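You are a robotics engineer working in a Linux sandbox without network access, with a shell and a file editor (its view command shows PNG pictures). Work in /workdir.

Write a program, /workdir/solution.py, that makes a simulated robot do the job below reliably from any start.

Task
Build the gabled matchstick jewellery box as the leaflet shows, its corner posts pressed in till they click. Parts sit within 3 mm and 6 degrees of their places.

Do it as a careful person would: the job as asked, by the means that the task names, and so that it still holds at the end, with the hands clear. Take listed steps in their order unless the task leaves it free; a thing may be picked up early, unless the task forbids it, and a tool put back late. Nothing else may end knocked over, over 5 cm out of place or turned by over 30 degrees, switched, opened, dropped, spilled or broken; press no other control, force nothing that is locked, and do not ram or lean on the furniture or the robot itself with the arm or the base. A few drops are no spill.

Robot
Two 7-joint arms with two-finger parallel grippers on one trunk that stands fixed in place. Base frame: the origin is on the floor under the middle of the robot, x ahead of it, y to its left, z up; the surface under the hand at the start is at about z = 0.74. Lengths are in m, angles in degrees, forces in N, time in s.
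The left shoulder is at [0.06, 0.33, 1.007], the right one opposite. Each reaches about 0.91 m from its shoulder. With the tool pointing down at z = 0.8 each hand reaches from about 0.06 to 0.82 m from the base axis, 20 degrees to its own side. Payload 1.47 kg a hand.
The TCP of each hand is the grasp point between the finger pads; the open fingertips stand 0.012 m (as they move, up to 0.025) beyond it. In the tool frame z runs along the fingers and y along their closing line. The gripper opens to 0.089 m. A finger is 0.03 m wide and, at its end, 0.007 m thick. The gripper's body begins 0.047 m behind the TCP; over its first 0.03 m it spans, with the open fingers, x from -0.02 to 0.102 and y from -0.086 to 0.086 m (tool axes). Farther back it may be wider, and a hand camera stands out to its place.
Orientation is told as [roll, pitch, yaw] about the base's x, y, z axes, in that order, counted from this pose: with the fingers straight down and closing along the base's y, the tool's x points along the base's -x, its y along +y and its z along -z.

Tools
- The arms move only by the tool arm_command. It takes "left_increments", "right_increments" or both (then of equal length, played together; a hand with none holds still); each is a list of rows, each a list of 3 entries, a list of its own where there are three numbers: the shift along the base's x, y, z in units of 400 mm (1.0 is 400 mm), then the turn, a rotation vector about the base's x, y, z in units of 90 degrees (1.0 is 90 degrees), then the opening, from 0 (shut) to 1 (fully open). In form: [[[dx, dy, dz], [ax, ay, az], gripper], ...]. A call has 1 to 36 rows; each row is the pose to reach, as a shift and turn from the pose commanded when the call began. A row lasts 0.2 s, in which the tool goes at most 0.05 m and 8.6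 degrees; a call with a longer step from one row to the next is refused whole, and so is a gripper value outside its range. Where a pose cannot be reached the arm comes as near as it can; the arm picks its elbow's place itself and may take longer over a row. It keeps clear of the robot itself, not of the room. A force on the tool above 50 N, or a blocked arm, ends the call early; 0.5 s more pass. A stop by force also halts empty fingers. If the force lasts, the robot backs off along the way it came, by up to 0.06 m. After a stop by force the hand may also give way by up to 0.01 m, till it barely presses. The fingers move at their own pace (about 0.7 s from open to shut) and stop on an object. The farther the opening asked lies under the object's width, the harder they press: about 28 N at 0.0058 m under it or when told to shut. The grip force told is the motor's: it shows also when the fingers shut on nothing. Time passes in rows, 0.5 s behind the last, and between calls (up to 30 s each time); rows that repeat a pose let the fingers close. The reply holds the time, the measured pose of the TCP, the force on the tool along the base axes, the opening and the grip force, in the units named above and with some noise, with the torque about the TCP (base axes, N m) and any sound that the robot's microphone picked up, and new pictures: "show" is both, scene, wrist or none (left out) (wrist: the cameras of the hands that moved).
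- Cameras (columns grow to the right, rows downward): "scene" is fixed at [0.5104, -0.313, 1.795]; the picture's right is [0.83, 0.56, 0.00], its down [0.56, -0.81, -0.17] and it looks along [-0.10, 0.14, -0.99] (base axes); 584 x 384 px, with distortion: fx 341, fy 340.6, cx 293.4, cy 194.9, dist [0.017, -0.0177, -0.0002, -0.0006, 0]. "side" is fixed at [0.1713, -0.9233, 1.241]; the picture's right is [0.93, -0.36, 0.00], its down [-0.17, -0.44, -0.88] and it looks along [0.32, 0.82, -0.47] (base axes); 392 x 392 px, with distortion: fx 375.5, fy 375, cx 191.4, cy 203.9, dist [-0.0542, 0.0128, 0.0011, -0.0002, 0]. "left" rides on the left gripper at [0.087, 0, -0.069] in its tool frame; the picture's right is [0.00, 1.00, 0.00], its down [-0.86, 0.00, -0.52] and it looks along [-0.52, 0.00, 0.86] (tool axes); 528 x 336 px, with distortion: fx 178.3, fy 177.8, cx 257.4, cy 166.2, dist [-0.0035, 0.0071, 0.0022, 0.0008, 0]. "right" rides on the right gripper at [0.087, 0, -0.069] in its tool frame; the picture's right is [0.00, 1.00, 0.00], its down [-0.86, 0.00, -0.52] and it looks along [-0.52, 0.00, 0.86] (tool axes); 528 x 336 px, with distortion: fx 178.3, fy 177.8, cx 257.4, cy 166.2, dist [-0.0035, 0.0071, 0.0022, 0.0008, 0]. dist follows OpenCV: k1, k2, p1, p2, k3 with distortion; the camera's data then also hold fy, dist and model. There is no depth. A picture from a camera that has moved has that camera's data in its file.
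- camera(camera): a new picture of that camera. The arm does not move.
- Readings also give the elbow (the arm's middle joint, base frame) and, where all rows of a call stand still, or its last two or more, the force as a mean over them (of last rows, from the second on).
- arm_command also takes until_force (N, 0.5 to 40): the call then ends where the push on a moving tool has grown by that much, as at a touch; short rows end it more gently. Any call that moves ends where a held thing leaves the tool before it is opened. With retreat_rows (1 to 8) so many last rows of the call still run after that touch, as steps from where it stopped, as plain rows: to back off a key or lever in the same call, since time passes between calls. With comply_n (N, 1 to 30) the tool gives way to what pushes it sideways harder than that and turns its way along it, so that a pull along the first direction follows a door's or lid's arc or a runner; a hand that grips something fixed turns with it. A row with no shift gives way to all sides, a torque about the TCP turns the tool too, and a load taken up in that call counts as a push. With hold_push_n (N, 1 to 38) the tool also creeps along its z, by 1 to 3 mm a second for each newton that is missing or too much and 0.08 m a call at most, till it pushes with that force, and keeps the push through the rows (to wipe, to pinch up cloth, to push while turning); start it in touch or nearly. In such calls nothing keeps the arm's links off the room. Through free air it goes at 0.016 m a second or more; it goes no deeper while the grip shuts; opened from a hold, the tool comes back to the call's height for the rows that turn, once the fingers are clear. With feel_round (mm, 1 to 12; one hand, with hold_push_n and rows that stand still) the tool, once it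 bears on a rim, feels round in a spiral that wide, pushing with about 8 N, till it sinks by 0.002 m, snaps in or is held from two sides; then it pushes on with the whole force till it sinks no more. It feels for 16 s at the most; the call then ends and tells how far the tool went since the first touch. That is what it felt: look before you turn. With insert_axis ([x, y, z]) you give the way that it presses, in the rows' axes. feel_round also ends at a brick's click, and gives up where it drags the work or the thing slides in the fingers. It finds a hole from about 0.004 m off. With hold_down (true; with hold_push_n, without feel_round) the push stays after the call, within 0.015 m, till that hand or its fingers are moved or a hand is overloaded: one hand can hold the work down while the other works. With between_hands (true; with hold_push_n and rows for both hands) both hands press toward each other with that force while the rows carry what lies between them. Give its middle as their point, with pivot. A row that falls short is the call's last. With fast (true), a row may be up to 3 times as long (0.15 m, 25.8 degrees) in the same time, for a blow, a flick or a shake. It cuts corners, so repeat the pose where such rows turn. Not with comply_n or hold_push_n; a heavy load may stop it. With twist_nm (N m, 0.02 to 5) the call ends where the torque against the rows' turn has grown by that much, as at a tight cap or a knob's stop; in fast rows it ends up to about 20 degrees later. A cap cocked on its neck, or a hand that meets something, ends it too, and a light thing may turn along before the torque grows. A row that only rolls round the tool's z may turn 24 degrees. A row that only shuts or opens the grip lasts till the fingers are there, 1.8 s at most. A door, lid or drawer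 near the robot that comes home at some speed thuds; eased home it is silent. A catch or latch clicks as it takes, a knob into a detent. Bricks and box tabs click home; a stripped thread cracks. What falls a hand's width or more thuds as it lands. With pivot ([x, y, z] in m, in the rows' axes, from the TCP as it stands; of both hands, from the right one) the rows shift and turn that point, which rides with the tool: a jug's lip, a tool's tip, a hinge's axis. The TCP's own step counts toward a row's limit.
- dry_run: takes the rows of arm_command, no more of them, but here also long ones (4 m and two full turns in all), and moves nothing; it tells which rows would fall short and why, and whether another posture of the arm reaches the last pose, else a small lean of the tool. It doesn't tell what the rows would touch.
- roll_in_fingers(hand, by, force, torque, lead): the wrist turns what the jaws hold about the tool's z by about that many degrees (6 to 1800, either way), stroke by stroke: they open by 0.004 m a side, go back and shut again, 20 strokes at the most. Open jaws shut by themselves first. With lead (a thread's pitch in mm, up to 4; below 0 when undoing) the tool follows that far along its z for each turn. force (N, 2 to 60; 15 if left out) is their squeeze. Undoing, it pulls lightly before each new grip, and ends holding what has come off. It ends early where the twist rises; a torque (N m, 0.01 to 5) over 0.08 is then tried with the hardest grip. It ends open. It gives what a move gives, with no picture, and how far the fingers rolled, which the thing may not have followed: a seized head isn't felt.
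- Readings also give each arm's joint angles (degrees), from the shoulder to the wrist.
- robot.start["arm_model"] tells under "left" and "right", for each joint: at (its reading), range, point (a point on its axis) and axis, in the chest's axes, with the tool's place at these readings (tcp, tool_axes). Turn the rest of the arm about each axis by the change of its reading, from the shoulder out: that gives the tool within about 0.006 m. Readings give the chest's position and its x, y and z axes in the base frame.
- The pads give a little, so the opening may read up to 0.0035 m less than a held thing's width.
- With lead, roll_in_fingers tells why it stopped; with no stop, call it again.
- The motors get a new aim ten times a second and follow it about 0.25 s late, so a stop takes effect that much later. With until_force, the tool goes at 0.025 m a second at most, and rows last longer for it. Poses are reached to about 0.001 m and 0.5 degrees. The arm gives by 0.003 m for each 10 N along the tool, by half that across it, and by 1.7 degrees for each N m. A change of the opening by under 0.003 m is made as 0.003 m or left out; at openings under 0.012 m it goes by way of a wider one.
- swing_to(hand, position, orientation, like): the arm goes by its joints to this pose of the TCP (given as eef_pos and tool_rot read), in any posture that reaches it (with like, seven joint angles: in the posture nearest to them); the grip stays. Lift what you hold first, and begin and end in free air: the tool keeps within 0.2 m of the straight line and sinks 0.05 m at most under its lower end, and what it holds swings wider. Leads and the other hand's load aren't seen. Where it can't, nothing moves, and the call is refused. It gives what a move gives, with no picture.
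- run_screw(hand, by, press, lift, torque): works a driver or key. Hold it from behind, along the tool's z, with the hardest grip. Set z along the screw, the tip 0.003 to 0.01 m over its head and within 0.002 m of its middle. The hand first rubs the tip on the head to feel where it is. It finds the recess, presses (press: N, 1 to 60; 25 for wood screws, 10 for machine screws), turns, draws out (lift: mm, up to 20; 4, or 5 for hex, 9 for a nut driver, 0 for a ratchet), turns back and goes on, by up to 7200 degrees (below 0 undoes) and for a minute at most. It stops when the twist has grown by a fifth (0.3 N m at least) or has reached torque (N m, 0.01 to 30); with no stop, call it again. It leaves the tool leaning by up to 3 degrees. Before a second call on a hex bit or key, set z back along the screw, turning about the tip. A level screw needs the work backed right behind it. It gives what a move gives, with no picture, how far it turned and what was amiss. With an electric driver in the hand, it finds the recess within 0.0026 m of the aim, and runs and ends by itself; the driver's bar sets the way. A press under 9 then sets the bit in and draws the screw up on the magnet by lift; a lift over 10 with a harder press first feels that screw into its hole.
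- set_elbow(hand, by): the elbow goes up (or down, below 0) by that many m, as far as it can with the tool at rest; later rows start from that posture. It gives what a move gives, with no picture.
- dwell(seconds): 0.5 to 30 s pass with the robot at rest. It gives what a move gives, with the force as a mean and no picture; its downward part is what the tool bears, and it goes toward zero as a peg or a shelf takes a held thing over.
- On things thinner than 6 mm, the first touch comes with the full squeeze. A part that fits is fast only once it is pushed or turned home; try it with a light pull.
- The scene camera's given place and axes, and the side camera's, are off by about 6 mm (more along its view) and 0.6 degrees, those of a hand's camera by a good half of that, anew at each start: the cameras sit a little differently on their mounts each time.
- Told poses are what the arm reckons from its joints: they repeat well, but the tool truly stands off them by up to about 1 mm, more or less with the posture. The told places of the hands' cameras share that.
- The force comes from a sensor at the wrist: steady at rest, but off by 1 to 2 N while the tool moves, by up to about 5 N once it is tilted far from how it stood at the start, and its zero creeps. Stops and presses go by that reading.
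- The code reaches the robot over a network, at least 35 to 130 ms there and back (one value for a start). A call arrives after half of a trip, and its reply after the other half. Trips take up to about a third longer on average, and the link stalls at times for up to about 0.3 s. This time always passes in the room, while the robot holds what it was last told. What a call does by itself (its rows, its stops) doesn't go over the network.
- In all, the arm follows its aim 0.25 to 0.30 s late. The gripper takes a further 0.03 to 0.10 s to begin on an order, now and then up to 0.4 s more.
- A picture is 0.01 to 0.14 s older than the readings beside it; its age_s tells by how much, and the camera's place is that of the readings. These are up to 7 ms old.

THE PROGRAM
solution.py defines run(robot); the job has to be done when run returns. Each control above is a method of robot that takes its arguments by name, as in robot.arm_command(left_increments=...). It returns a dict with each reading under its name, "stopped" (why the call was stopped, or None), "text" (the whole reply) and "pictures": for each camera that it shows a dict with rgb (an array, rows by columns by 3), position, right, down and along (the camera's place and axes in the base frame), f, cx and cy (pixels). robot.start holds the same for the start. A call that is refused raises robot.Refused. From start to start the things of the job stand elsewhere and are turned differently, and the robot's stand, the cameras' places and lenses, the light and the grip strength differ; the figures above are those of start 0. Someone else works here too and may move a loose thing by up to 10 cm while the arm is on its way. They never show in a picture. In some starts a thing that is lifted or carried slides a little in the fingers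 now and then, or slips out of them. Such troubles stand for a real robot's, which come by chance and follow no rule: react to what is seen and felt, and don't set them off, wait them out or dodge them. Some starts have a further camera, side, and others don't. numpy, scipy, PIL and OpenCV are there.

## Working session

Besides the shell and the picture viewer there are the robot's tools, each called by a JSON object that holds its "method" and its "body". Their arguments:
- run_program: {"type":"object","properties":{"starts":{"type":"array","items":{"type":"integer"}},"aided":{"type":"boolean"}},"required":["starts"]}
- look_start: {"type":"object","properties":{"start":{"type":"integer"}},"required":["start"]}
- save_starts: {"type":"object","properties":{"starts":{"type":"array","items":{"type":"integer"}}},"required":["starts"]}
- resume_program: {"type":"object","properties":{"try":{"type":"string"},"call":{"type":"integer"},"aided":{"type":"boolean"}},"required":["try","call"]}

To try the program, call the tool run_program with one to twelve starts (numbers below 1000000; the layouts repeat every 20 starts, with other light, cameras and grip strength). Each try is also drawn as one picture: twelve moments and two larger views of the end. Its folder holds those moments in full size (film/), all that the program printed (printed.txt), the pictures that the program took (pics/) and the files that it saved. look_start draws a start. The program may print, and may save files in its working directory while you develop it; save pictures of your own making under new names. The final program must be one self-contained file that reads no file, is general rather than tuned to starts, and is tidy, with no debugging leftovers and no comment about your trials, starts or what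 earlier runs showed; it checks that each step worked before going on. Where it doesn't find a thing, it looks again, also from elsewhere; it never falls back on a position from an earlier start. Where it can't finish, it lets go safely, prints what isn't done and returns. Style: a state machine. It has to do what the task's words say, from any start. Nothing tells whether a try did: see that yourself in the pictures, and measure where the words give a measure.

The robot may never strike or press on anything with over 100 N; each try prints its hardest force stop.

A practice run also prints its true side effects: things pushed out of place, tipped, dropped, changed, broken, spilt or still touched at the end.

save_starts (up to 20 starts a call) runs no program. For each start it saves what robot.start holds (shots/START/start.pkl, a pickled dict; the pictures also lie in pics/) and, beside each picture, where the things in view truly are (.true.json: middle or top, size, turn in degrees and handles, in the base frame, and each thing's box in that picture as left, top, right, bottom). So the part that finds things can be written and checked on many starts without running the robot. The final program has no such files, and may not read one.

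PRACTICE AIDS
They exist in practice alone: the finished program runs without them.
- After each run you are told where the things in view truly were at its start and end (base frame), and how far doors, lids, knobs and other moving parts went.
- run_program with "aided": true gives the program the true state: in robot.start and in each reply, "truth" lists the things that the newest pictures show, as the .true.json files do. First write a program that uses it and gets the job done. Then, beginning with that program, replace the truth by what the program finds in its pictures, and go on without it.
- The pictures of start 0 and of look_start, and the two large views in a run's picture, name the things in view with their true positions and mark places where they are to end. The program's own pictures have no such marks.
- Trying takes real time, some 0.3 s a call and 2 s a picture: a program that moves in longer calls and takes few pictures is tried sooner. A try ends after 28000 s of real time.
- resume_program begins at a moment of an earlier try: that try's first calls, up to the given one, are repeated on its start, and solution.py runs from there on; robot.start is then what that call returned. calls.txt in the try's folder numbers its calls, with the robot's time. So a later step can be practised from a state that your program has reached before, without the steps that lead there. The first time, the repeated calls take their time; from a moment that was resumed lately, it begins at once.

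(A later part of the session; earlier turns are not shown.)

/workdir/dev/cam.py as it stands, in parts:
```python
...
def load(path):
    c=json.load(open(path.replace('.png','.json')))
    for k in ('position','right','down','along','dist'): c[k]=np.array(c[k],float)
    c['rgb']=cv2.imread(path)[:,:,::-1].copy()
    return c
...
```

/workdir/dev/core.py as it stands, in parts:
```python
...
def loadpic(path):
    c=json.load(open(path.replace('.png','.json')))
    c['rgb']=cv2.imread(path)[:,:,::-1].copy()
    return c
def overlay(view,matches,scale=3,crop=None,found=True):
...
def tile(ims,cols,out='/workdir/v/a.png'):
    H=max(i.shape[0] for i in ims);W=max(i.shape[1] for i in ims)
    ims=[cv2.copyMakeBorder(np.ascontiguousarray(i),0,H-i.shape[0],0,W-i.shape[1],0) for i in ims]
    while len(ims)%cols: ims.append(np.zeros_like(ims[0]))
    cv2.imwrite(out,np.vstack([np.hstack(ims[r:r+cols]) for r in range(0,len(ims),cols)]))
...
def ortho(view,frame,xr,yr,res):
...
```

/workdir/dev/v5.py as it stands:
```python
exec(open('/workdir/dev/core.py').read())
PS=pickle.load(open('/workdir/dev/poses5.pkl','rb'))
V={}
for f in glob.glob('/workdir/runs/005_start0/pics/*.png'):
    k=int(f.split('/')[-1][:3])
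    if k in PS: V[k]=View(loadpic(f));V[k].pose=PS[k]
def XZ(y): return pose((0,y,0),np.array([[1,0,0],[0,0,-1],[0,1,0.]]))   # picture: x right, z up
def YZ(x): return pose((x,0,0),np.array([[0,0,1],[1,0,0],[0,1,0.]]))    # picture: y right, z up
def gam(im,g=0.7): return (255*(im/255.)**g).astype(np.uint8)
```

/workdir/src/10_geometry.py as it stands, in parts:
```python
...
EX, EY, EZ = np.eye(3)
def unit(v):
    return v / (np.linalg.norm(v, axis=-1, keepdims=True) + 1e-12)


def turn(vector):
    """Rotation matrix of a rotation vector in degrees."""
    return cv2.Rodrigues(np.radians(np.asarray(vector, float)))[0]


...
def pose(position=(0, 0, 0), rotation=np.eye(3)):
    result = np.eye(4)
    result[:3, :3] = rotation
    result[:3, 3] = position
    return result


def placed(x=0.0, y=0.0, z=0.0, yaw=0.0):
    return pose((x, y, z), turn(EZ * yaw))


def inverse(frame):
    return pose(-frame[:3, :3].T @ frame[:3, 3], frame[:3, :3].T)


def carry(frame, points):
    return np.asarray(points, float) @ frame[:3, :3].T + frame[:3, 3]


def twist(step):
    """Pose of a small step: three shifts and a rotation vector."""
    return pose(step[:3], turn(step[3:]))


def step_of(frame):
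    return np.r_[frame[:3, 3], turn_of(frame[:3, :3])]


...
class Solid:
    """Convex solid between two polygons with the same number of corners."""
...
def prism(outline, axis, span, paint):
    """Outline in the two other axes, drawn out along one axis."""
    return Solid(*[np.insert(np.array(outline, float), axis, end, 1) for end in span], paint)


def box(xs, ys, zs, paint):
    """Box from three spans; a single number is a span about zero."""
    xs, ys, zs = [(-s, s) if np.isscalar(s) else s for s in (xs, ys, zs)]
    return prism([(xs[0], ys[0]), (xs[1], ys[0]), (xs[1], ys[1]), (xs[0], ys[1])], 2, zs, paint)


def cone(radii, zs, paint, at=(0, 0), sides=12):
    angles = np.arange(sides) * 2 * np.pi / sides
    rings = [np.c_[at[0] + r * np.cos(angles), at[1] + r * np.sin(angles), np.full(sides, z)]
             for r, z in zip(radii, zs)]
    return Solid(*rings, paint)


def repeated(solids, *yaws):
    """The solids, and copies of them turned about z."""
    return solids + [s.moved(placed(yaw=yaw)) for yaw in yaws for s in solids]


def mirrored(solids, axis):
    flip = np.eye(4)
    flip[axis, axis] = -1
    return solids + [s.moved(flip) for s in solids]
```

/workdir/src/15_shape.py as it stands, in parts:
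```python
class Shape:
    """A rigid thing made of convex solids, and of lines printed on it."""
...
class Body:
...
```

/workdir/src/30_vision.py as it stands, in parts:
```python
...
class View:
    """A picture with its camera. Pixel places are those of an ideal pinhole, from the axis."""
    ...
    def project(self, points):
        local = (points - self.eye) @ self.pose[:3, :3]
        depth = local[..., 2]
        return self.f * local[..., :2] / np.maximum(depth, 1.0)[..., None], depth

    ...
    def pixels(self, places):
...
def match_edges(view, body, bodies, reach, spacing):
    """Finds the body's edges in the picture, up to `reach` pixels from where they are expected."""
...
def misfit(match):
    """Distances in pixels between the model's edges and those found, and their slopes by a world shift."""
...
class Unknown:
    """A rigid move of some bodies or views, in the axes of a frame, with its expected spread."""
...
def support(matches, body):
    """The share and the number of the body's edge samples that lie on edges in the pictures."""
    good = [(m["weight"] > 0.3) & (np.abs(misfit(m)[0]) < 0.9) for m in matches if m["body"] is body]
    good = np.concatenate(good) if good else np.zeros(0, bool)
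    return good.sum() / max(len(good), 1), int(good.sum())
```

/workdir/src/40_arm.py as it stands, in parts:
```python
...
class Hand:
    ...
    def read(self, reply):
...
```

View /workdir/v/b.png

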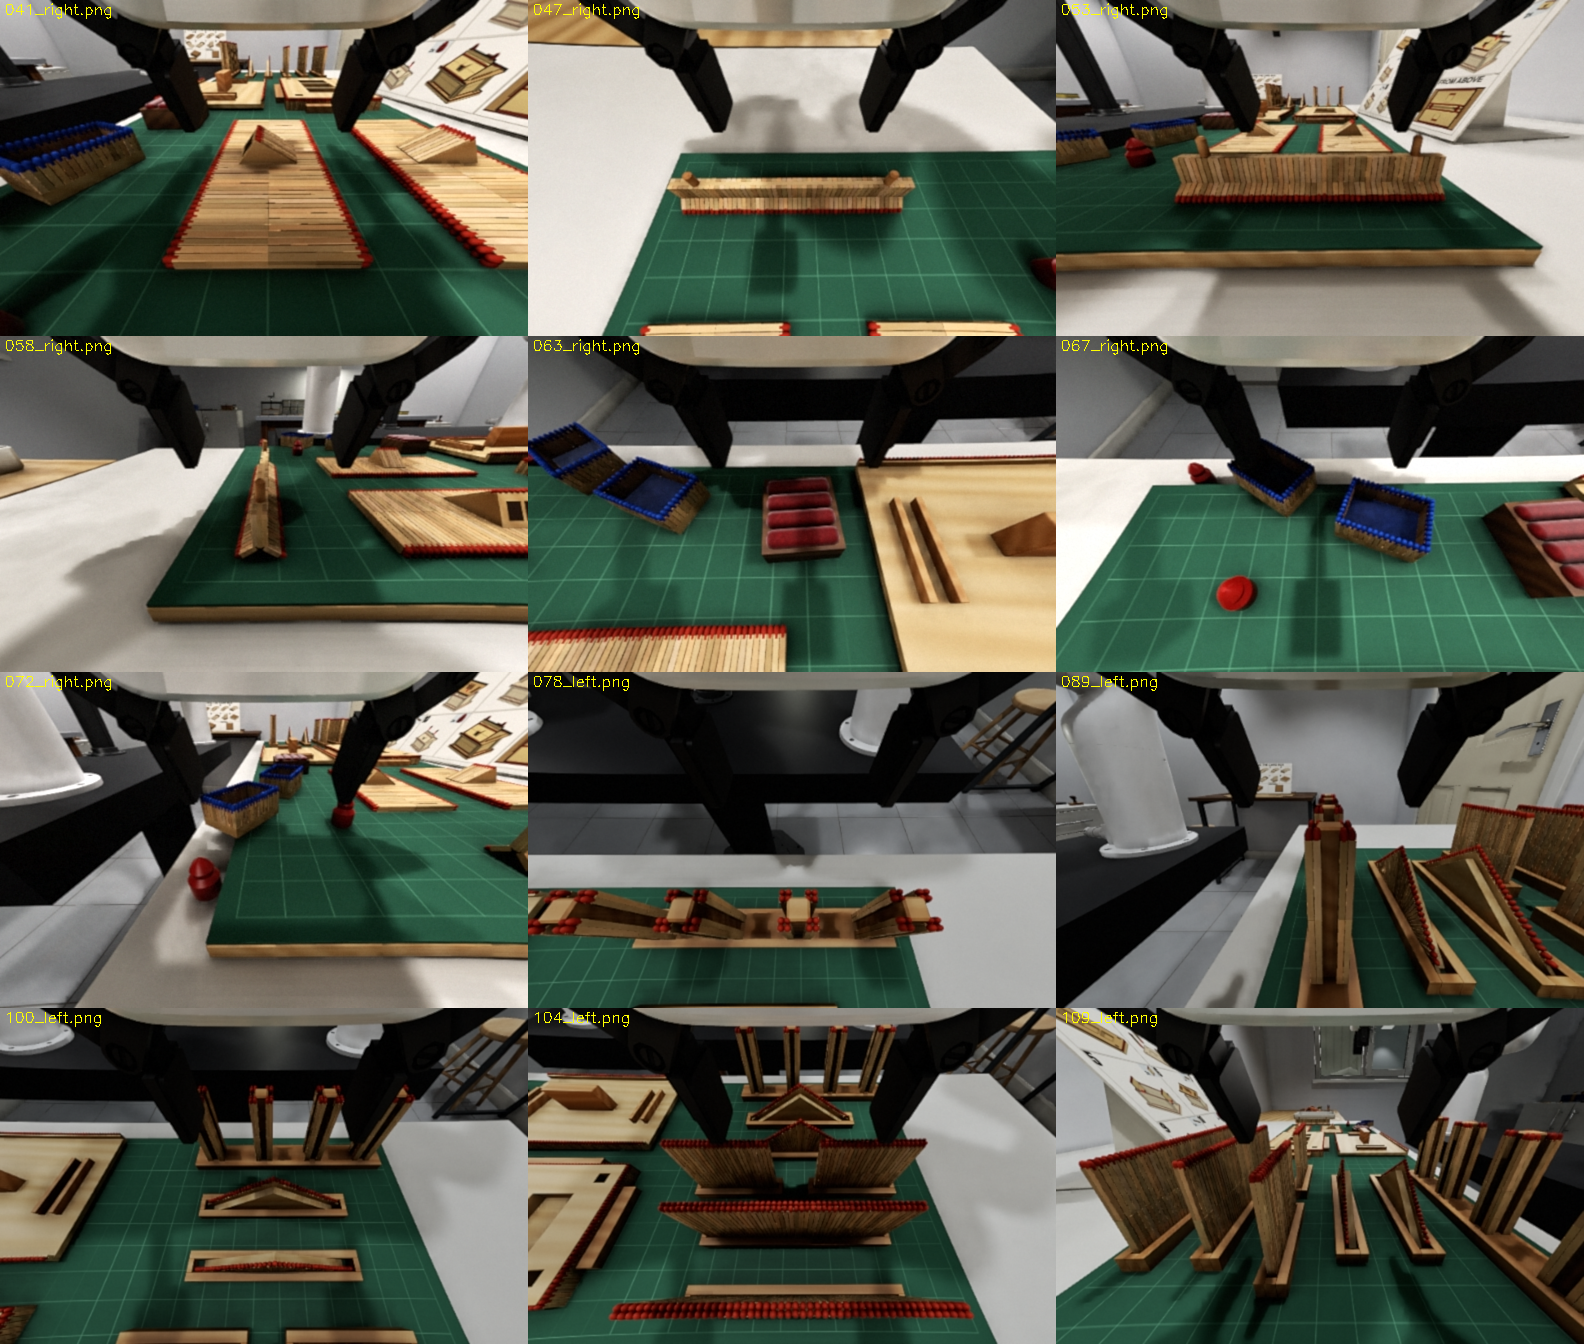

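```bash
cd /workdir && python - <<'E'
exec(open('dev/v5.py').read())
def sh(T,x=0,y=0,z=0): return pose((x,y,z))@T
ims=[]
ims.append(gam(ortho(V[31],sh(XZ(-98),-85),(30,75),(-5,25),0.075),0.7))  # lid end corner
ims.append(gam(ortho(V[58],sh(YZ(65+74),0,-368),(-22,23),(-5,40),0.09),0.7))  # ridge end
ims.append(gam(ortho(V[41],sh(XZ(-225-12),-10),(-25,25),(-5,28),0.09),0.7))  # dormer side
ims.append(gam(ortho(V[25],placed(-85,0,9),(-45,45),(20,100),0.18),0.9))  # lid top
ims.append(gam(ortho(V[25],placed(-85,0,16),(-45,45),(20,100),0.18),0.9))  # lid rails top
ims.append(gam(ortho(V[53],sh(XZ(-368),65),(30,80),(-5,40),0.09),0.7))  # ridge side
tile(ims,3)
# held gable, in the observer's view
o=View(loadpic('runs/007_start0/pics/105_right.png'));o2=View(loadpic('runs/007_start0/pics/112_right.png'));o3=View(loadpic('runs/007_start0/pics/108_right.png'))
print(o.eye,o.pose[:3,2])
for v in (o,o2,o3): v.pose=v.pose
ims=[gam(ortho(o,sh(XZ(89.8-4.7),450,0,1100),(-70,70),(-50,20),0.12),0.8),gam(ortho(o2,sh(XZ(89.9-4.7),450,0,1100),(-70,70),(-50,20),0.12),0.8)]
tile(ims,1,'/workdir/v/b.png')
E
```

```text
[ 449.6  -20.3 1060.2] [-0.    0.93 -0.36]
```

View /workdir/v/a.png

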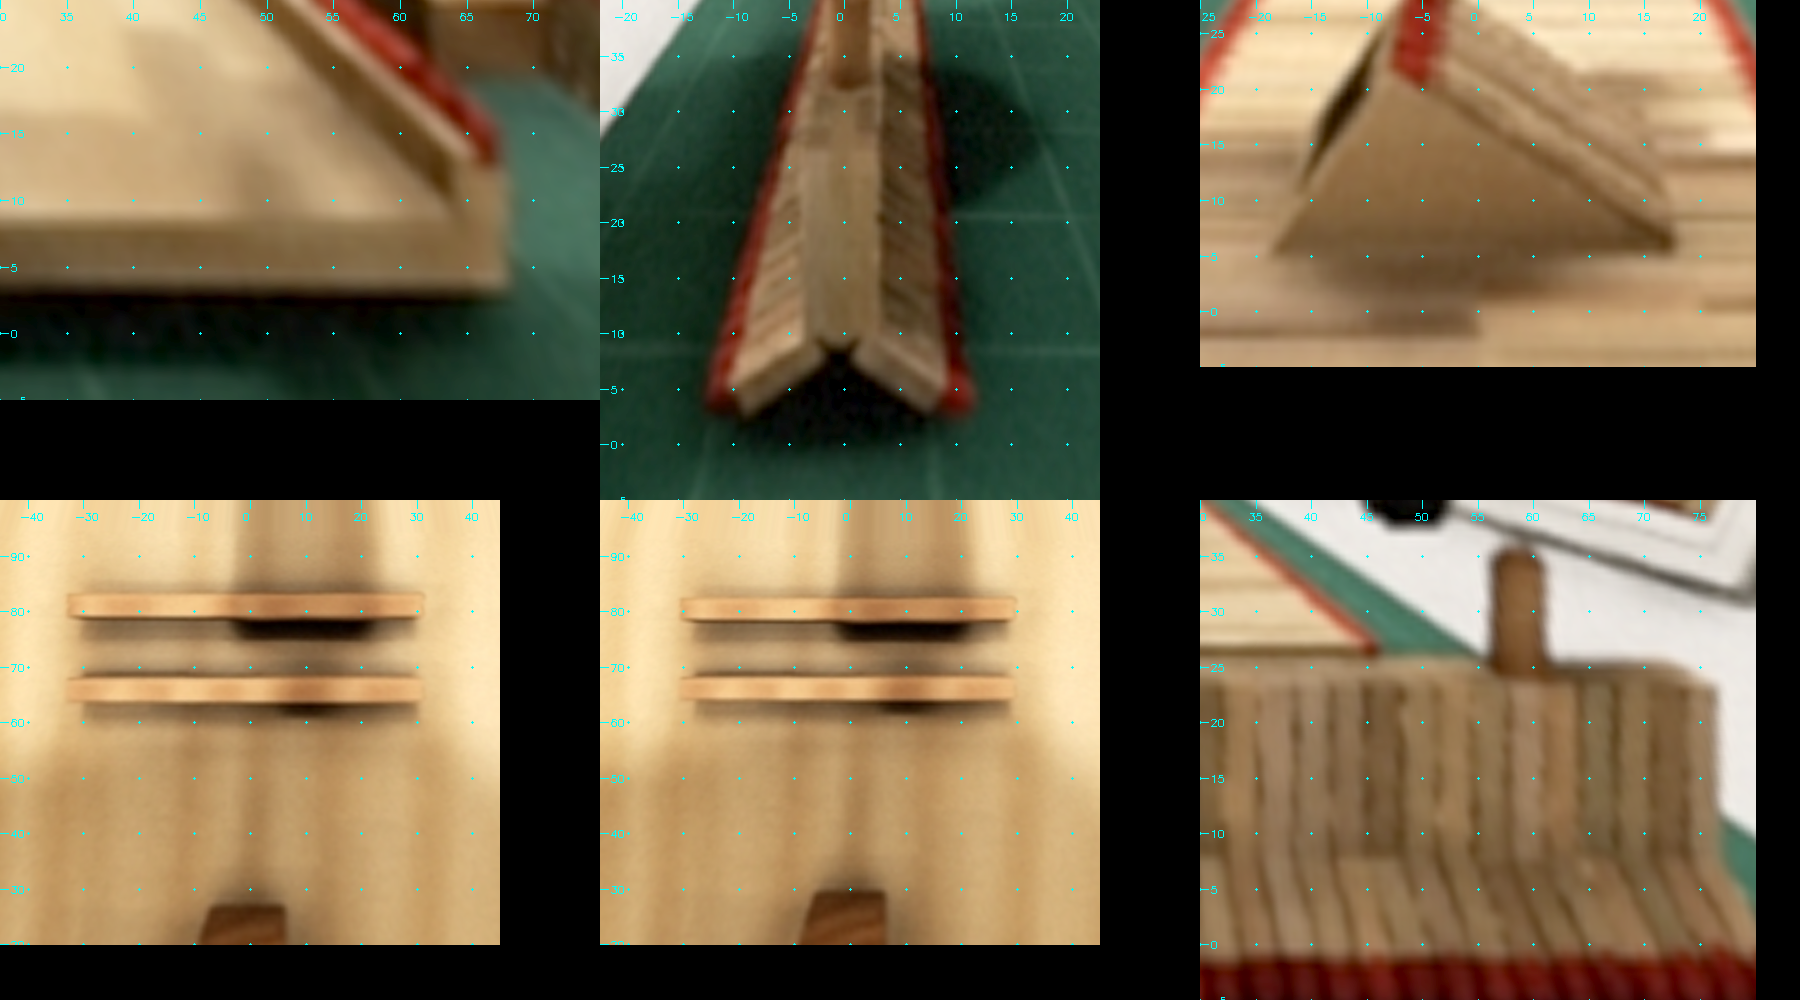

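View /workdir/v/b.png

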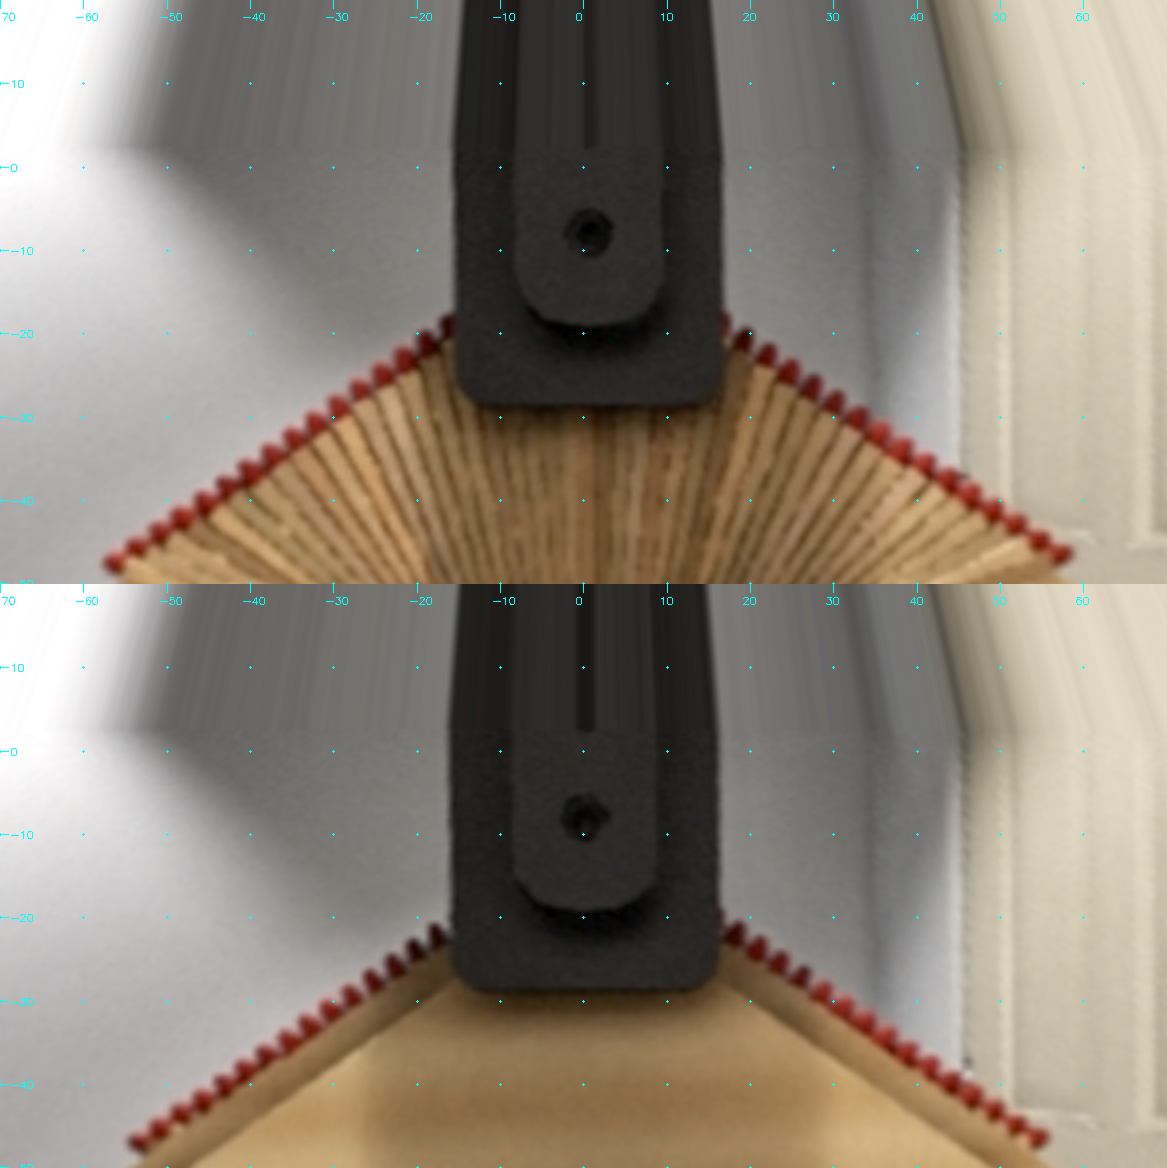

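```bash
cd /workdir && cat > dev/models.py <<'E'
D=dict(
 bx=58.5,by=96,bz=16,brim=1.6,bred=4,brt=0.3,sx=42.5,sy=80,sk=5.2,sd=9.5,px=25.5,py1=22.5,py2=29.5,py3=64.5,pd=9,jx1=61,jx2=71,jxl=60,jy1=98.5,jy2=108.5,jyl=36,jz=8,
 po=9,pg=3.15,pc=4.8,ph=75,pred=4.5,pch=74,pt=9,
 wl=74.5,we=37,wt=2.4,wh=75,wred=3.5,
 gx=63,gt=4.7,gf=1.7,gh=53.5,g0=8,gred=3.5,gbx=58,gbh=44,gb0=2,
 lx=64,ly=98,lt=5,lsx=65.7,lse=68,lsz=9,lrz=10.5,lr0=6.5,hx=7,hy=27.5,hz=33,rx=30,r1=64,r2=68,r3=78.5,r4=82.5,rz=12,
 rw=36.2,rl=74.5,rt=4.7,rred=3.3,dw=12,d1=18,d2=17.5,da=6,dh=21,
 il=74,it=3.4,i0=9,i1=24,iw=12,iwz=2.5,ir=3,ip=59,ipr=2.4,iph=35,
 ex=25,ey=17,eh=24,eb=3.5,ew=2.6,ef=7,
 cx=25,cy=22,ch=19,crx=21,cry=18.5,crh=23,
 fr=7.8,f1=11.5,fr2=5.8,f2=14,fr3=6.2,f3=17,f4=23.5,
 kz=9,kw=9.5,ks=3.5,ke=7, kp=14,kpl=95,kpz=10, kgw=11,kgs=5.5,kgz=7)
def base(d):
    d=type('d',(),d)
    top=(-d.bz,0)
    s=[box((d.px,d.bx),d.sy-d.sk,top,WOOD),box((0,d.sx-d.sk),(d.sy-d.sk,d.sy+d.sk),top,WOOD),box((d.sx+d.sk,d.bx),(d.sy-d.sk,d.sy+d.sk),top,WOOD)]
    s=mirrored(mirrored(s[1:],1)+s[:1],0)
    s+=mirrored([box(d.bx,(d.sy+d.sk,d.by),top,WOOD),box(d.px,(d.py3,d.sy-d.sk),top,WOOD),box(d.px,(d.py1,d.py2),top,WOOD),
        box(d.bx+d.brim,(d.by,d.by+d.brim),(-d.bred,-d.brt),RED),box(d.bx+d.brim,(d.by,d.by+d.brim),(-d.bz,-d.bred),WOOD),box(d.jyl,(d.jy1,d.jy2),(-d.bz,-d.bz+d.jz),BEECH),
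        box(d.bx,(d.sy-d.sk,d.sy+d.sk),(-d.bz,-d.sd),DARK)],1)
    s+=mirrored([box((d.bx,d.bx+d.brim),d.by,(-d.bred,-d.brt),RED),box((d.bx,d.bx+d.brim),d.by,(-d.bz,-d.bred),WOOD),box((d.jx1,d.jx2),d.jxl,(-d.bz,-d.bz+d.jz),BEECH)],0)
    return s+[box(d.px,d.py3,(-d.bz,-d.pd),WOOD)]
def post(d):
    d=type('d',(),d)
    return repeated([box((d.pg,d.po),(d.pg,d.po),(0,d.ph-d.pred),WOOD),box((d.pg,d.po),(d.pg,d.po),(d.ph-d.pred,d.ph),RED)],90,180,270)+[box(d.pc,d.pc,(0,d.pch),WALNUT),box(d.pc,d.pc,(-d.pt,0),BEECH)]
def wall(d,k):
    l=d[k];d=type('d',(),d)
    return [box(l,d.wt,(0,d.wred),RED),box(l,d.wt,(d.wred,d.wh-d.wred),WOOD),box(l,d.wt,(d.wh-d.wred,d.wh),RED)]
def gable(d):
    d=type('d',(),d)
    return [prism([(-d.gx,0),(d.gx,0),(d.gx,d.g0-d.gred),(0,d.gh-d.gred),(-d.gx,d.g0-d.gred)],1,(d.gf,d.gt),WOOD),
        prism([(-d.gbx,0),(d.gbx,0),(d.gbx,d.gb0),(0,d.gbh),(-d.gbx,d.gb0)],1,(-d.gt,d.gf),WOOD)]+mirrored([prism([(d.gx,d.g0-d.gred),(d.gx,d.g0),(0,d.gh),(0,d.gh-d.gred)],1,(d.gf,d.gt),RED)],0)
def lid(d):
    d=type('d',(),d)
    return [box(d.lx,d.ly,(0,d.lt),WOOD),box(39.2,70.2,(-4,0),WOOD),box(d.hx,d.hy,(d.lt,d.hz),BEECH)]+repeated([box((d.lx,d.lsx),d.ly,(0,d.lsz),WOOD),box((d.lsx,d.lse),d.ly,(0,d.lr0),WOOD),box((d.lsx,d.lse),d.ly,(d.lr0,d.lrz),RED),
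        box(d.rx,(d.r1,d.r2),(d.lt,d.rz),BEECH),box(d.rx,(d.r3,d.r4),(d.lt,d.rz),BEECH)],180)
def roof(d):
    d=type('d',(),d)
    return [box(d.rw-d.rred,d.rl,(0,d.rt),WOOD),prism([(d.d1,d.rt),(d.da,d.dh),(-d.d2,d.rt)],1,(-d.dw,d.dw),WOOD),box((d.da-2.5,d.da+1),d.dw,(d.dh-1.5,d.dh+0.7),RED)]+mirrored([box((d.rw-d.rred,d.rw),d.rl,(0,d.rt),RED)],0)
def ridge(d):
    d=type('d',(),d);k=0.7
    def wing(a,b,p): return prism([(a,d.iwz+(d.iw-a)*k-1.7),(b,d.iwz+(d.iw-b)*k-1.7),(b,d.iwz+(d.iw-b)*k+1.7),(a,d.iwz+(d.iw-a)*k+1.7)],1,(-d.il,d.il),p)
    return [box(d.it,d.il,(d.i0,d.i1),WOOD)]+repeated([wing(1.5,d.iw-d.ir,WOOD),wing(d.iw-d.ir,d.iw,RED),cone((d.ipr,d.ipr),(d.i1,d.iph),BEECH,(0,d.ip))],180)
def dish(d):
    d=type('d',(),d);s=[]
    for zs,p in (((0,d.eh-d.eb),WOOD),((d.eh-d.eb,d.eh),BLUE)):
        s+=repeated([box((d.ex-d.ew,d.ex),d.ey,zs,p),box(d.ex-d.ew,(d.ey-d.ew,d.ey),zs,p)],180)
    return s+[box(d.ex-d.ew,d.ey-d.ew,(0,d.ef),BLUE)]
def cushion(d):
    d=type('d',(),d)
    return [box(d.cx,d.cy,(0,d.ch),WALNUT),box(d.crx,d.cry,(d.ch,d.crh),VELVET)]
def finial(d):
    d=type('d',(),d)
    return [cone((d.fr,d.fr),(0,d.f1),RED),cone((d.fr,d.fr2),(d.f1,d.f2),RED),cone((d.fr2,d.fr3),(d.f2,d.f3),RED),cone((d.fr3,1),(d.f3,d.f4),RED)]
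def slot(l,w,s,e,z): return repeated([box(l+e,(s,w),(0,z),BEECH),box((l+1,l+e),s,(0,z),BEECH)],180)
MAKE=dict(base=base,post=post,long=lambda d:wall(d,'wl'),end=lambda d:wall(d,'we'),gable=gable,lid=lid,roof=roof,ridge=ridge,dish=dish,cushion=cushion,finial=finial,
  rlong=lambda d:slot(d['wl'],d['kw'],d['ks'],d['ke'],d['kz']),rend=lambda d:slot(d['we'],d['kw'],d['ks'],d['ke'],d['kz']),rgable=lambda d:slot(d['gx'],d['kgw'],d['kgs'],d['ke'],d['kgz']),
  rpost=lambda d:[box(d['kp'],d['kpl'],(0,d['kpz']),BEECH)])
E
cat > dev/dimfit.py <<'E'
exec(open('/workdir/dev/v5.py').read())
exec(open('/workdir/dev/models.py').read())
from scipy.optimize import least_squares
import os
if os.path.exists('/workdir/dev/dims.json'): D.update(json.load(open('/workdir/dev/dims.json')))
def board_shape():
    lines=[[(x,-400,0),(x,400,0)] for x in range(-150,151,20)]+[[(-150,y,0),(150,y,0)] for y in range(-400,401,20)]
    return Shape([box(160,410,(-1,0),GREEN),box(160,410,(-11,-1),WOOD)],lines,8.0)
HANDS=Shape([box((-16,16),(44,54),(-40,13),HAND),box((-16,16),(-54,-44),(-40,13),HAND),box((-20,20),(-90,90),(-80,-25),HAND)])
MOUNT=pose((87,0,-69),np.column_stack([(0,1,0),unit(np.array([-0.8562,0,-0.5166])),unit(np.array([-0.5166,0,0.8562]))]))
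for v in V.values(): v.hands=[Body('hand',HANDS,v.told@inverse(MOUNT)).__class__('hand',HANDS,placed(-497,125,-751)@v.told@inverse(MOUNT))]
L=[('base',72,0,16,0)]+[('post',-124,y,10,0) for y in (220,270,320,370)]+[('long',x,270,0,90) for x in (83,130)]+[('end',36,y,0,90) for y in (215,325)]
L+=[('gable',-65,275,0,90),('gable',-13,275,0,-90),('lid',-85,0,4,0),('roof',-10,-225,0,180),('roof',102,-225,0,0),('ridge',65,-368,0,90),('dish',-122,-239,0,68),('dish',-157,-311,0,54),('cushion',-104,-143,0,4),('finial',-81,-320,0,0),('finial',-170,-376,-11,0)]
L+=[('rlong',x,270,0,90) for x in (83,130)]+[('rend',36,y,0,90) for y in (215,325)]+[('rgable',-65,275,0,90),('rgable',-13,275,0,90),('rpost',-124,295,0,0)]
B=[Body(k,Shape(MAKE[k](D),spacing=2.5),placed(*p)) for k,*p in L]
fixed=[Body('table',Shape([box((-200,600),(-700,700),(-50,-11),TABLE)]),np.eye(4)),Body('board',board_shape(),np.eye(4))]
def dimfit(kinds,keys,ids,rounds=(4,3,2,1.5,1.5)):
    views=[V[i] for i in ids];T=[b for b in B if b.kind in kinds]
    us=[Unknown([b],[1,1,0.05,0.05 if b.kind not in('gable','long','end') else 2,0.05,1]) for b in T];homes=[b.pose.copy() for b in T]
    d0=np.array([D[k] for k in keys],float);x=np.zeros(len(keys)+6*len(T))
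    for reach in rounds:
        ms=[m for v in views for b in T for m in [match_edges(v,b,fixed+B+v.hands,reach,2.5)] if m is not None]
        def apply(x):
            D.update(zip(keys,d0+x[:len(keys)]));sh={k:Shape(MAKE[k](D),spacing=2.5) for k in kinds}
            for i,b in enumerate(T): b.shape=sh[b.kind];b.pose=homes[i]@twist(x[len(keys)+6*i:][:6])
        def res(x):
            apply(x);out=[x[:len(keys)]/3]+[x[len(keys)+6*i:][:6]/u.spread for i,u in enumerate(us)]
            for m in ms:
                e=m['body'].shape.edge_ends[m['edge']];m['points']=e[:,0]+m['share'][:,None]*(e[:,1]-e[:,0])
                crowd=np.bincount(m['edge'])[m['edge']];r=misfit(m)[0];t=0.3*reach
                out.append(r/np.sqrt(1+(r/t)**2)*np.sqrt(m['weight']/(0.16+crowd*0.01)))
            return np.concatenate(out)
        s=least_squares(res,x,max_nfev=4,diff_step=None,x_scale=1.0);x=s.x;res(x)
    err=np.sqrt(np.diag(np.linalg.inv(s.jac.T@s.jac)))
    print(' '.join('%s %.2f(%.2f)'%(k,D[k],e) for k,e in zip(keys,err)))
    for b in T: print('  ',b.kind,step_of(b.pose),support(ms,b))
    return ms
if __name__=='__main__':
    ms=dimfit(['base'],'bx by brim brt sx sy sk px py1 py2 py3 pd jx2 jxl jy2 jyl jz bred'.split(),[10,15,20,25,31])
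    ims=[overlay(V[10],ms,1.8,(60,0,470,250))]
    ms=dimfit(['post','rpost'],'po pg pc ph pred pch kp kpl kpz'.split(),[78,83,89,95,100,109,115]);ims.append(overlay(V[95],ms,1.8,(60,0,470,250)))
    ms=dimfit(['long','end','rlong','rend'],'wl we wt wh wred kz kw ke ks'.split(),[100,104,109,115,89]);ims.append(overlay(V[109],ms,1.8,(60,0,470,250)))
    ms=dimfit(['gable','rgable'],'gx gt gf gh g0 gred gbx gbh gb0 kgw kgs kgz'.split(),[100,104,109,115,89,95,83]);ims.append(overlay(V[100],ms,3.6,(160,25,365,150)))
    ms=dimfit(['lid'],'lx ly lt lsx lse lsz lrz lr0 hx hy hz rx r1 r2 r3 r4 rz'.split(),[10,15,20,25,31,63]);ims.append(overlay(V[20],ms,1.8,(60,0,470,250)))
    ms=dimfit(['roof'],'rw rl rt rred dw d1 d2 da dh'.split(),[15,36,41,47,58,31]);ims.append(overlay(V[41],ms,1.8,(0,0,410,250)))
    ms=dimfit(['ridge'],'il it i0 i1 iw iwz ir ip ipr iph'.split(),[47,53,58]);ims.append(overlay(V[53],ms,2.4,(120,80,430,230)))
    ms=dimfit(['dish','cushion','finial'],'ex ey eh eb ew ef cx cy ch crx cry crh fr f1 fr2 f2 fr3 f3 f4'.split(),[31,36,41,63,67,72,20,15]);ims.append(overlay(V[67],ms,1.8,(0,30,410,250)))
    tile([gam(i[::-1,::-1],0.8) for i in ims],2)
    json.dump(D,open('dev/dims1.json','w'))
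E
time python dev/dimfit.py
```

```text
bx 58.78(0.03) by 96.19(0.04) brim 1.56(0.05) brt 0.44(0.05) sx 42.60(0.04) sy 80.07(0.04) sk 5.26(0.03) px 25.47(0.05) py1 22.44(0.07) py2 29.27(0.10) py3 64.63(0.05) pd 9.53(0.09) jx2 72.69(0.04) jxl 58.79(0.05) jy2 110.36(0.06) jyl 36.49(0.07) jz 9.01(0.05) bred 3.45(0.07)
   base [72.1  -0.12 15.95 -0.   -0.04  0.02] (np.float64(0.9419272495213784), 2952)
po 8.85(0.01) pg 3.38(0.02) pc 5.22(0.05) ph 74.02(0.05) pred 2.04(0.06) pch 74.23(0.07) kp 14.28(0.03) kpl 96.89(0.18) kpz 10.00(0.07)
   post [-124.01  218.95   10.      0.      0.02   -0.32] (np.float64(0.21042471042471042), 218)
   post [-124.33  266.83   10.      0.03    0.02   -0.03] (np.float64(0.674812030075188), 718)
   post [-124.3   318.6    10.02    0.05   -0.01    0.42] (np.float64(0.7277657266811279), 671)
   post [-124.21  370.47    9.98    0.03    0.03   -0.65] (np.float64(0.7013888888888888), 404)
   rpost [-124.34  295.88    0.02    0.      0.02   -0.01] (np.float64(0.8018386108273748), 785)
wl 74.41(0.05) we 36.90(0.05) wt 2.54(0.02) wh 74.50(0.04) wred 2.87(0.04) kz 11.68(0.05) kw 9.27(0.03) ke 5.11(0.05) ks 3.18(0.05)
   long [ 83.23 270.4    0.06   0.04   0.02  89.94] (np.float64(0.924187725631769), 768)
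   long [130.8  270.24  -0.02  -0.35  -0.36  90.02] (np.float64(0.8912839737582006), 951)
   end [ 35.91 215.3   -0.01   0.18   0.22  90.07] (np.float64(0.7911025145067698), 409)
   end [ 36.44 325.24  -0.03  -0.24  -0.23  89.65] (np.float64(0.7639639639639639), 424)
   rlong [ 83.21 270.47   0.    -0.01   0.    90.04] (np.float64(0.6932084309133489), 296)
   rlong [130.21 270.39   0.03  -0.     0.    89.94] (np.float64(0.9040590405904059), 245)
   rend [ 36.04 215.48   0.02   0.01  -0.02  90.03] (np.float64(0.8794466403162056), 445)
   rend [ 36.03 325.35   0.01   0.    -0.01  89.88] (np.float64(0.8057692307692308), 419)
gx 63.46(0.03) gt 4.46(0.02) gf 1.88(0.04) gh 53.20(0.07) g0 9.01(0.08) gred 2.43(0.06) gbx 56.22(0.15) gbh 42.39(0.09) gb0 2.40(0.13) kgw 11.30(0.03) kgs 5.04(0.04) kgz 8.90(0.04)
   gable [-64.96 275.68   0.02   0.08   0.06  89.98] (np.float64(0.9416282642089093), 1839)
   gable [-13.25 275.42  -0.01   0.03  -0.01 -89.9 ] (np.float64(0.9344746162927982), 1583)
   rgable [-65.16 275.54   0.07   0.    -0.01  89.96] (np.float64(0.8268072289156626), 1098)
   rgable [-13.09 275.52   0.04   0.01  -0.02  89.99] (np.float64(0.9401148482362592), 1146)
lx 64.02(0.05) ly 98.41(0.04) lt 5.21(0.07) lsx 65.67(0.03) lse 67.90(0.04) lsz 10.06(0.08) lrz 10.84(0.07) lr0 9.70(0.11) hx 6.85(0.04) hy 27.62(0.07) hz 32.46(0.11) rx 29.96(0.04) r1 64.86(0.05) r2 68.73(0.05) r3 79.08(0.06) r4 82.96(0.05) rz 12.70(0.06)
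   lid [-85.22  -0.11   3.99   0.01   0.     0.04] (np.float64(0.8497290537724052), 4077)
rw 36.03(0.03) rl 74.28(0.03) rt 5.10(0.04) rred 3.29(0.04) dw 11.77(0.08) d1 18.80(0.10) d2 20.33(0.31) da 6.74(0.07) dh 21.66(0.07)
   roof [  -9.96 -225.34    0.02    0.04   -0.08  179.98] (np.float64(0.869928400954654), 2187)
   roof [ 102.15 -225.31    0.03    0.04    0.     -0.18] (np.float64(0.8452895419187554), 978)
il 73.62(0.06) it 3.68(0.05) i0 8.67(0.37) i1 24.88(0.07) iw 11.81(0.04) iwz 2.98(0.08) ir 1.54(0.05) ip 57.97(0.05) ipr 2.53(0.03) iph 34.68(0.11)
   ridge [  65.14 -368.43    0.      0.01    0.03   89.93] (np.float64(0.806697108066971), 1590)
ex 24.89(0.03) ey 16.90(0.03) eh 23.42(0.05) eb 2.81(0.05) ew 2.24(0.04) ef 8.19(0.15) cx 25.17(0.04) cy 21.88(0.05) ch 19.76(0.07) crx 22.47(0.05) cry 19.52(0.07) crh 22.36(0.08) fr 8.00(0.04) f1 10.56(0.07) fr2 5.64(0.08) f2 14.33(0.10) fr3 6.13(0.03) f3 16.93(0.07) f4 22.94(0.08)
   dish [-122.06 -239.44    0.07    0.02    0.01   68.33] (np.float64(0.8497970230040596), 1256)
   dish [-156.91 -311.52   -0.      0.01   -0.01   54.08] (np.float64(0.7247119078104993), 566)
   cushion [-104.39 -143.45    0.04   -0.01    0.01    3.99] (np.float64(0.5930735930735931), 822)
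   finial [ -81.11 -320.58    0.01   -0.     -0.     -0.23] (np.float64(0.8367346938775511), 246)
   finial [-170.21 -376.46  -11.     -0.     -0.      0.04] (np.float64(0.8636363636363636), 209)
real	0m49.105s
user	1m0.967s
sys	0m0.422s
```

View /workdir/v/a.png

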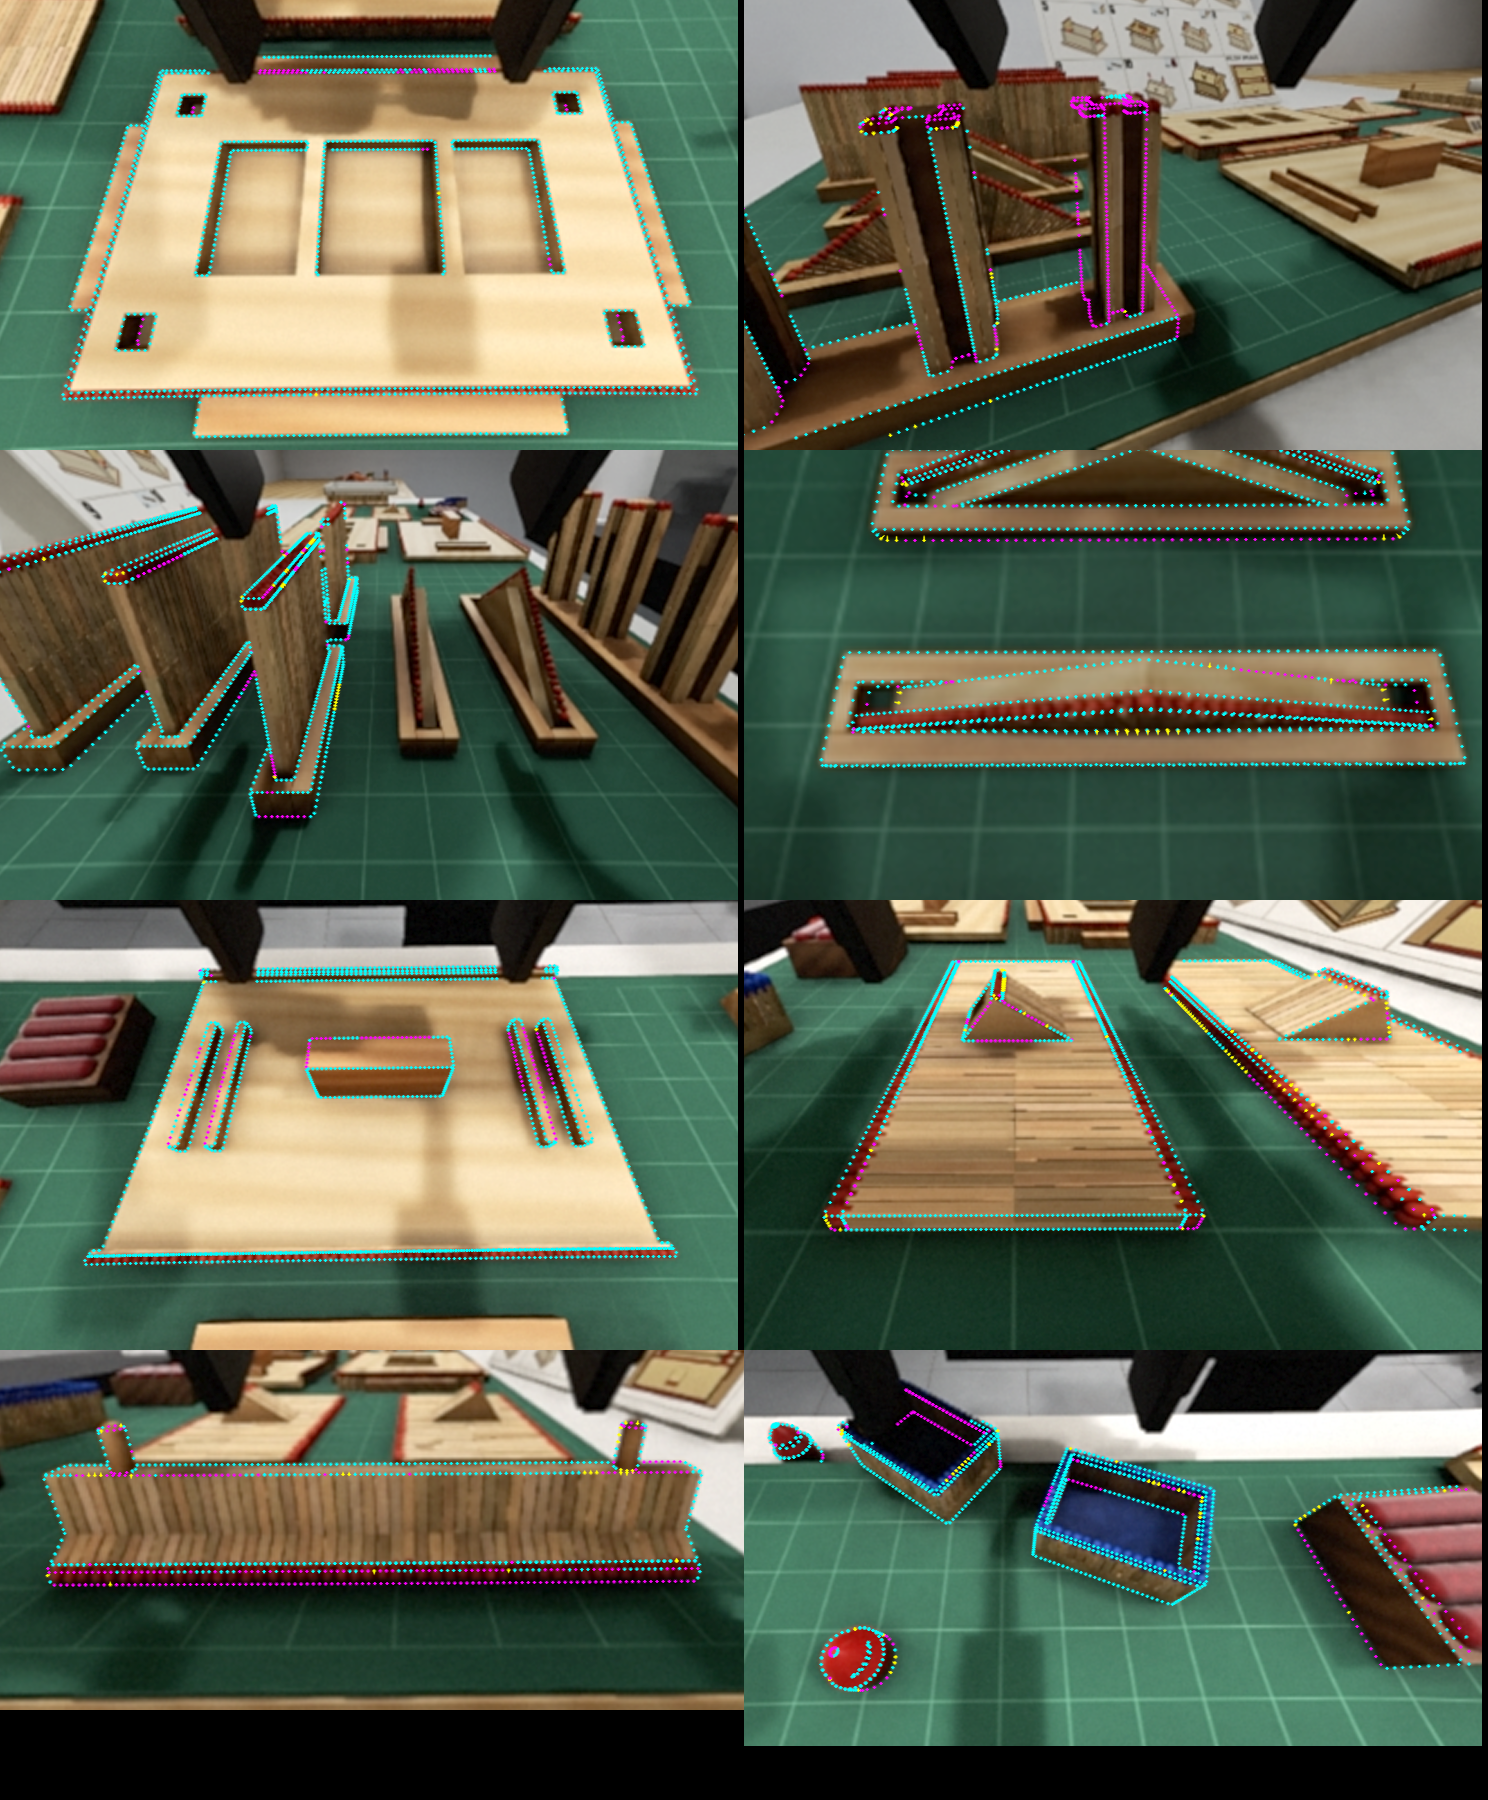

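```bash
cd /workdir && cp dev/dims1.json dev/dims.json && sed -i 's/for y in (220,270,320,370)\]/for y in (214.6,266.6,318.6,370.6)]/; s/(.rpost.,-124,295,0,0)/("rpost",-124,292.6,0,0)/' dev/dimfit.py && python - <<'E'
__name__='x'
exec(open('dev/dimfit.py').read())
D.update(kpl=100,pred=3.5,ph=75)
for b in B: b.shape=Shape(MAKE[b.kind](D),spacing=2.5)
ms=dimfit(['post','rpost'],'po pg pc ph pred pch kp kpl kpz'.split(),[78,83,89,95,100,109,115])
ims=[gam(overlay(V[95],ms,2,(100,20,470,250))[::-1,::-1],0.7),gam(overlay(V[89],ms,2,(100,20,470,250))[::-1,::-1],0.7)]
# gripper
def gripper(w):
    h=w/2;t=55*np.cos(np.arcsin((h-9)/55))-30
    f=[box(16,(h,h+7),(t-8,t),HAND),box(16,(h,h+13),(t-40,t-8),HAND),prism([(h+4,t-40),(h+13,t-22),(h+48,t-66),(h+48,t-80),(h+4,t-62)],0,(-12,12),HAND)]
    return mirrored(f,1)+[Solid([(-20,-50,-47),(20,-50,-47),(20,50,-47),(-20,50,-47)],[(-38,-55,-85),(38,-55,-85),(38,55,-85),(-38,55,-85)],HAND),box(38,55,(-150,-85),HAND),box((-58,-35),15,(-122,-80),HAND),
      prism([(37,-130),(37,-114),(80,-62),(108,-76),(100,-100)],1,(-14,14),HAND)]
d='runs/006_start0/pics/'
fs=[f for f in sorted(glob.glob(d+'*_right.png')) if 34<=int(f.split('/')[-1][:3])<=53];print(fs)
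for f,w,yaw in zip([fs[0],fs[2],fs[4],fs[-1]],[89,40,0,89],[90,90,90,180]):
    v=View(loadpic(f));im=cv2.resize(v.rgb.astype(np.uint8)[:,:,::-1],None,fx=2,fy=2)
    T=pose((450,61 if yaw==90 else 60,1000),turn(EZ*yaw)@np.diag([-1.,1,-1]))
    for s in gripper(w):
        P=(v.pixels(v.project(carry(T,s.corners))[0])+.5)*2-.5
        for a,b in s.edges: cv2.line(im,tuple(P[a].astype(int)),tuple(P[b].astype(int)),(0,255,255),1)
    ims.append(gam(im[0:460,150:890],0.6))
tile(ims,2)
E
```

```text
po 8.87(0.01) pg 3.32(0.02) pc 5.28(0.04) ph 74.55(0.04) pred 2.58(0.04) pch 74.49(0.06) kp 14.27(0.03) kpl 100.17(0.05) kpz 9.98(0.07)
   post [-124.34  214.45    9.98    0.      0.03    1.03] (np.float64(0.6757009345794392), 723)
   post [-124.37  266.71   10.03    0.05    0.01   -0.19] (np.float64(0.7406392694063927), 811)
   post [-124.31  318.65   10.01    0.04   -0.01    0.6 ] (np.float64(0.746822033898305), 705)
   post [-124.26  370.48    9.98    0.05    0.03   -0.61] (np.float64(0.6745762711864407), 398)
   rpost [-124.34  292.61    0.03   -0.01    0.02   -0.01] (np.float64(0.8878695208970439), 871)
['runs/006_start0/pics/034_right.png', 'runs/006_start0/pics/036_right.png', 'runs/006_start0/pics/039_right.png', 'runs/006_start0/pics/043_right.png', 'runs/006_start0/pics/046_right.png', 'runs/006_start0/pics/051_right.png', 'runs/006_start0/pics/053_right.png']
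```

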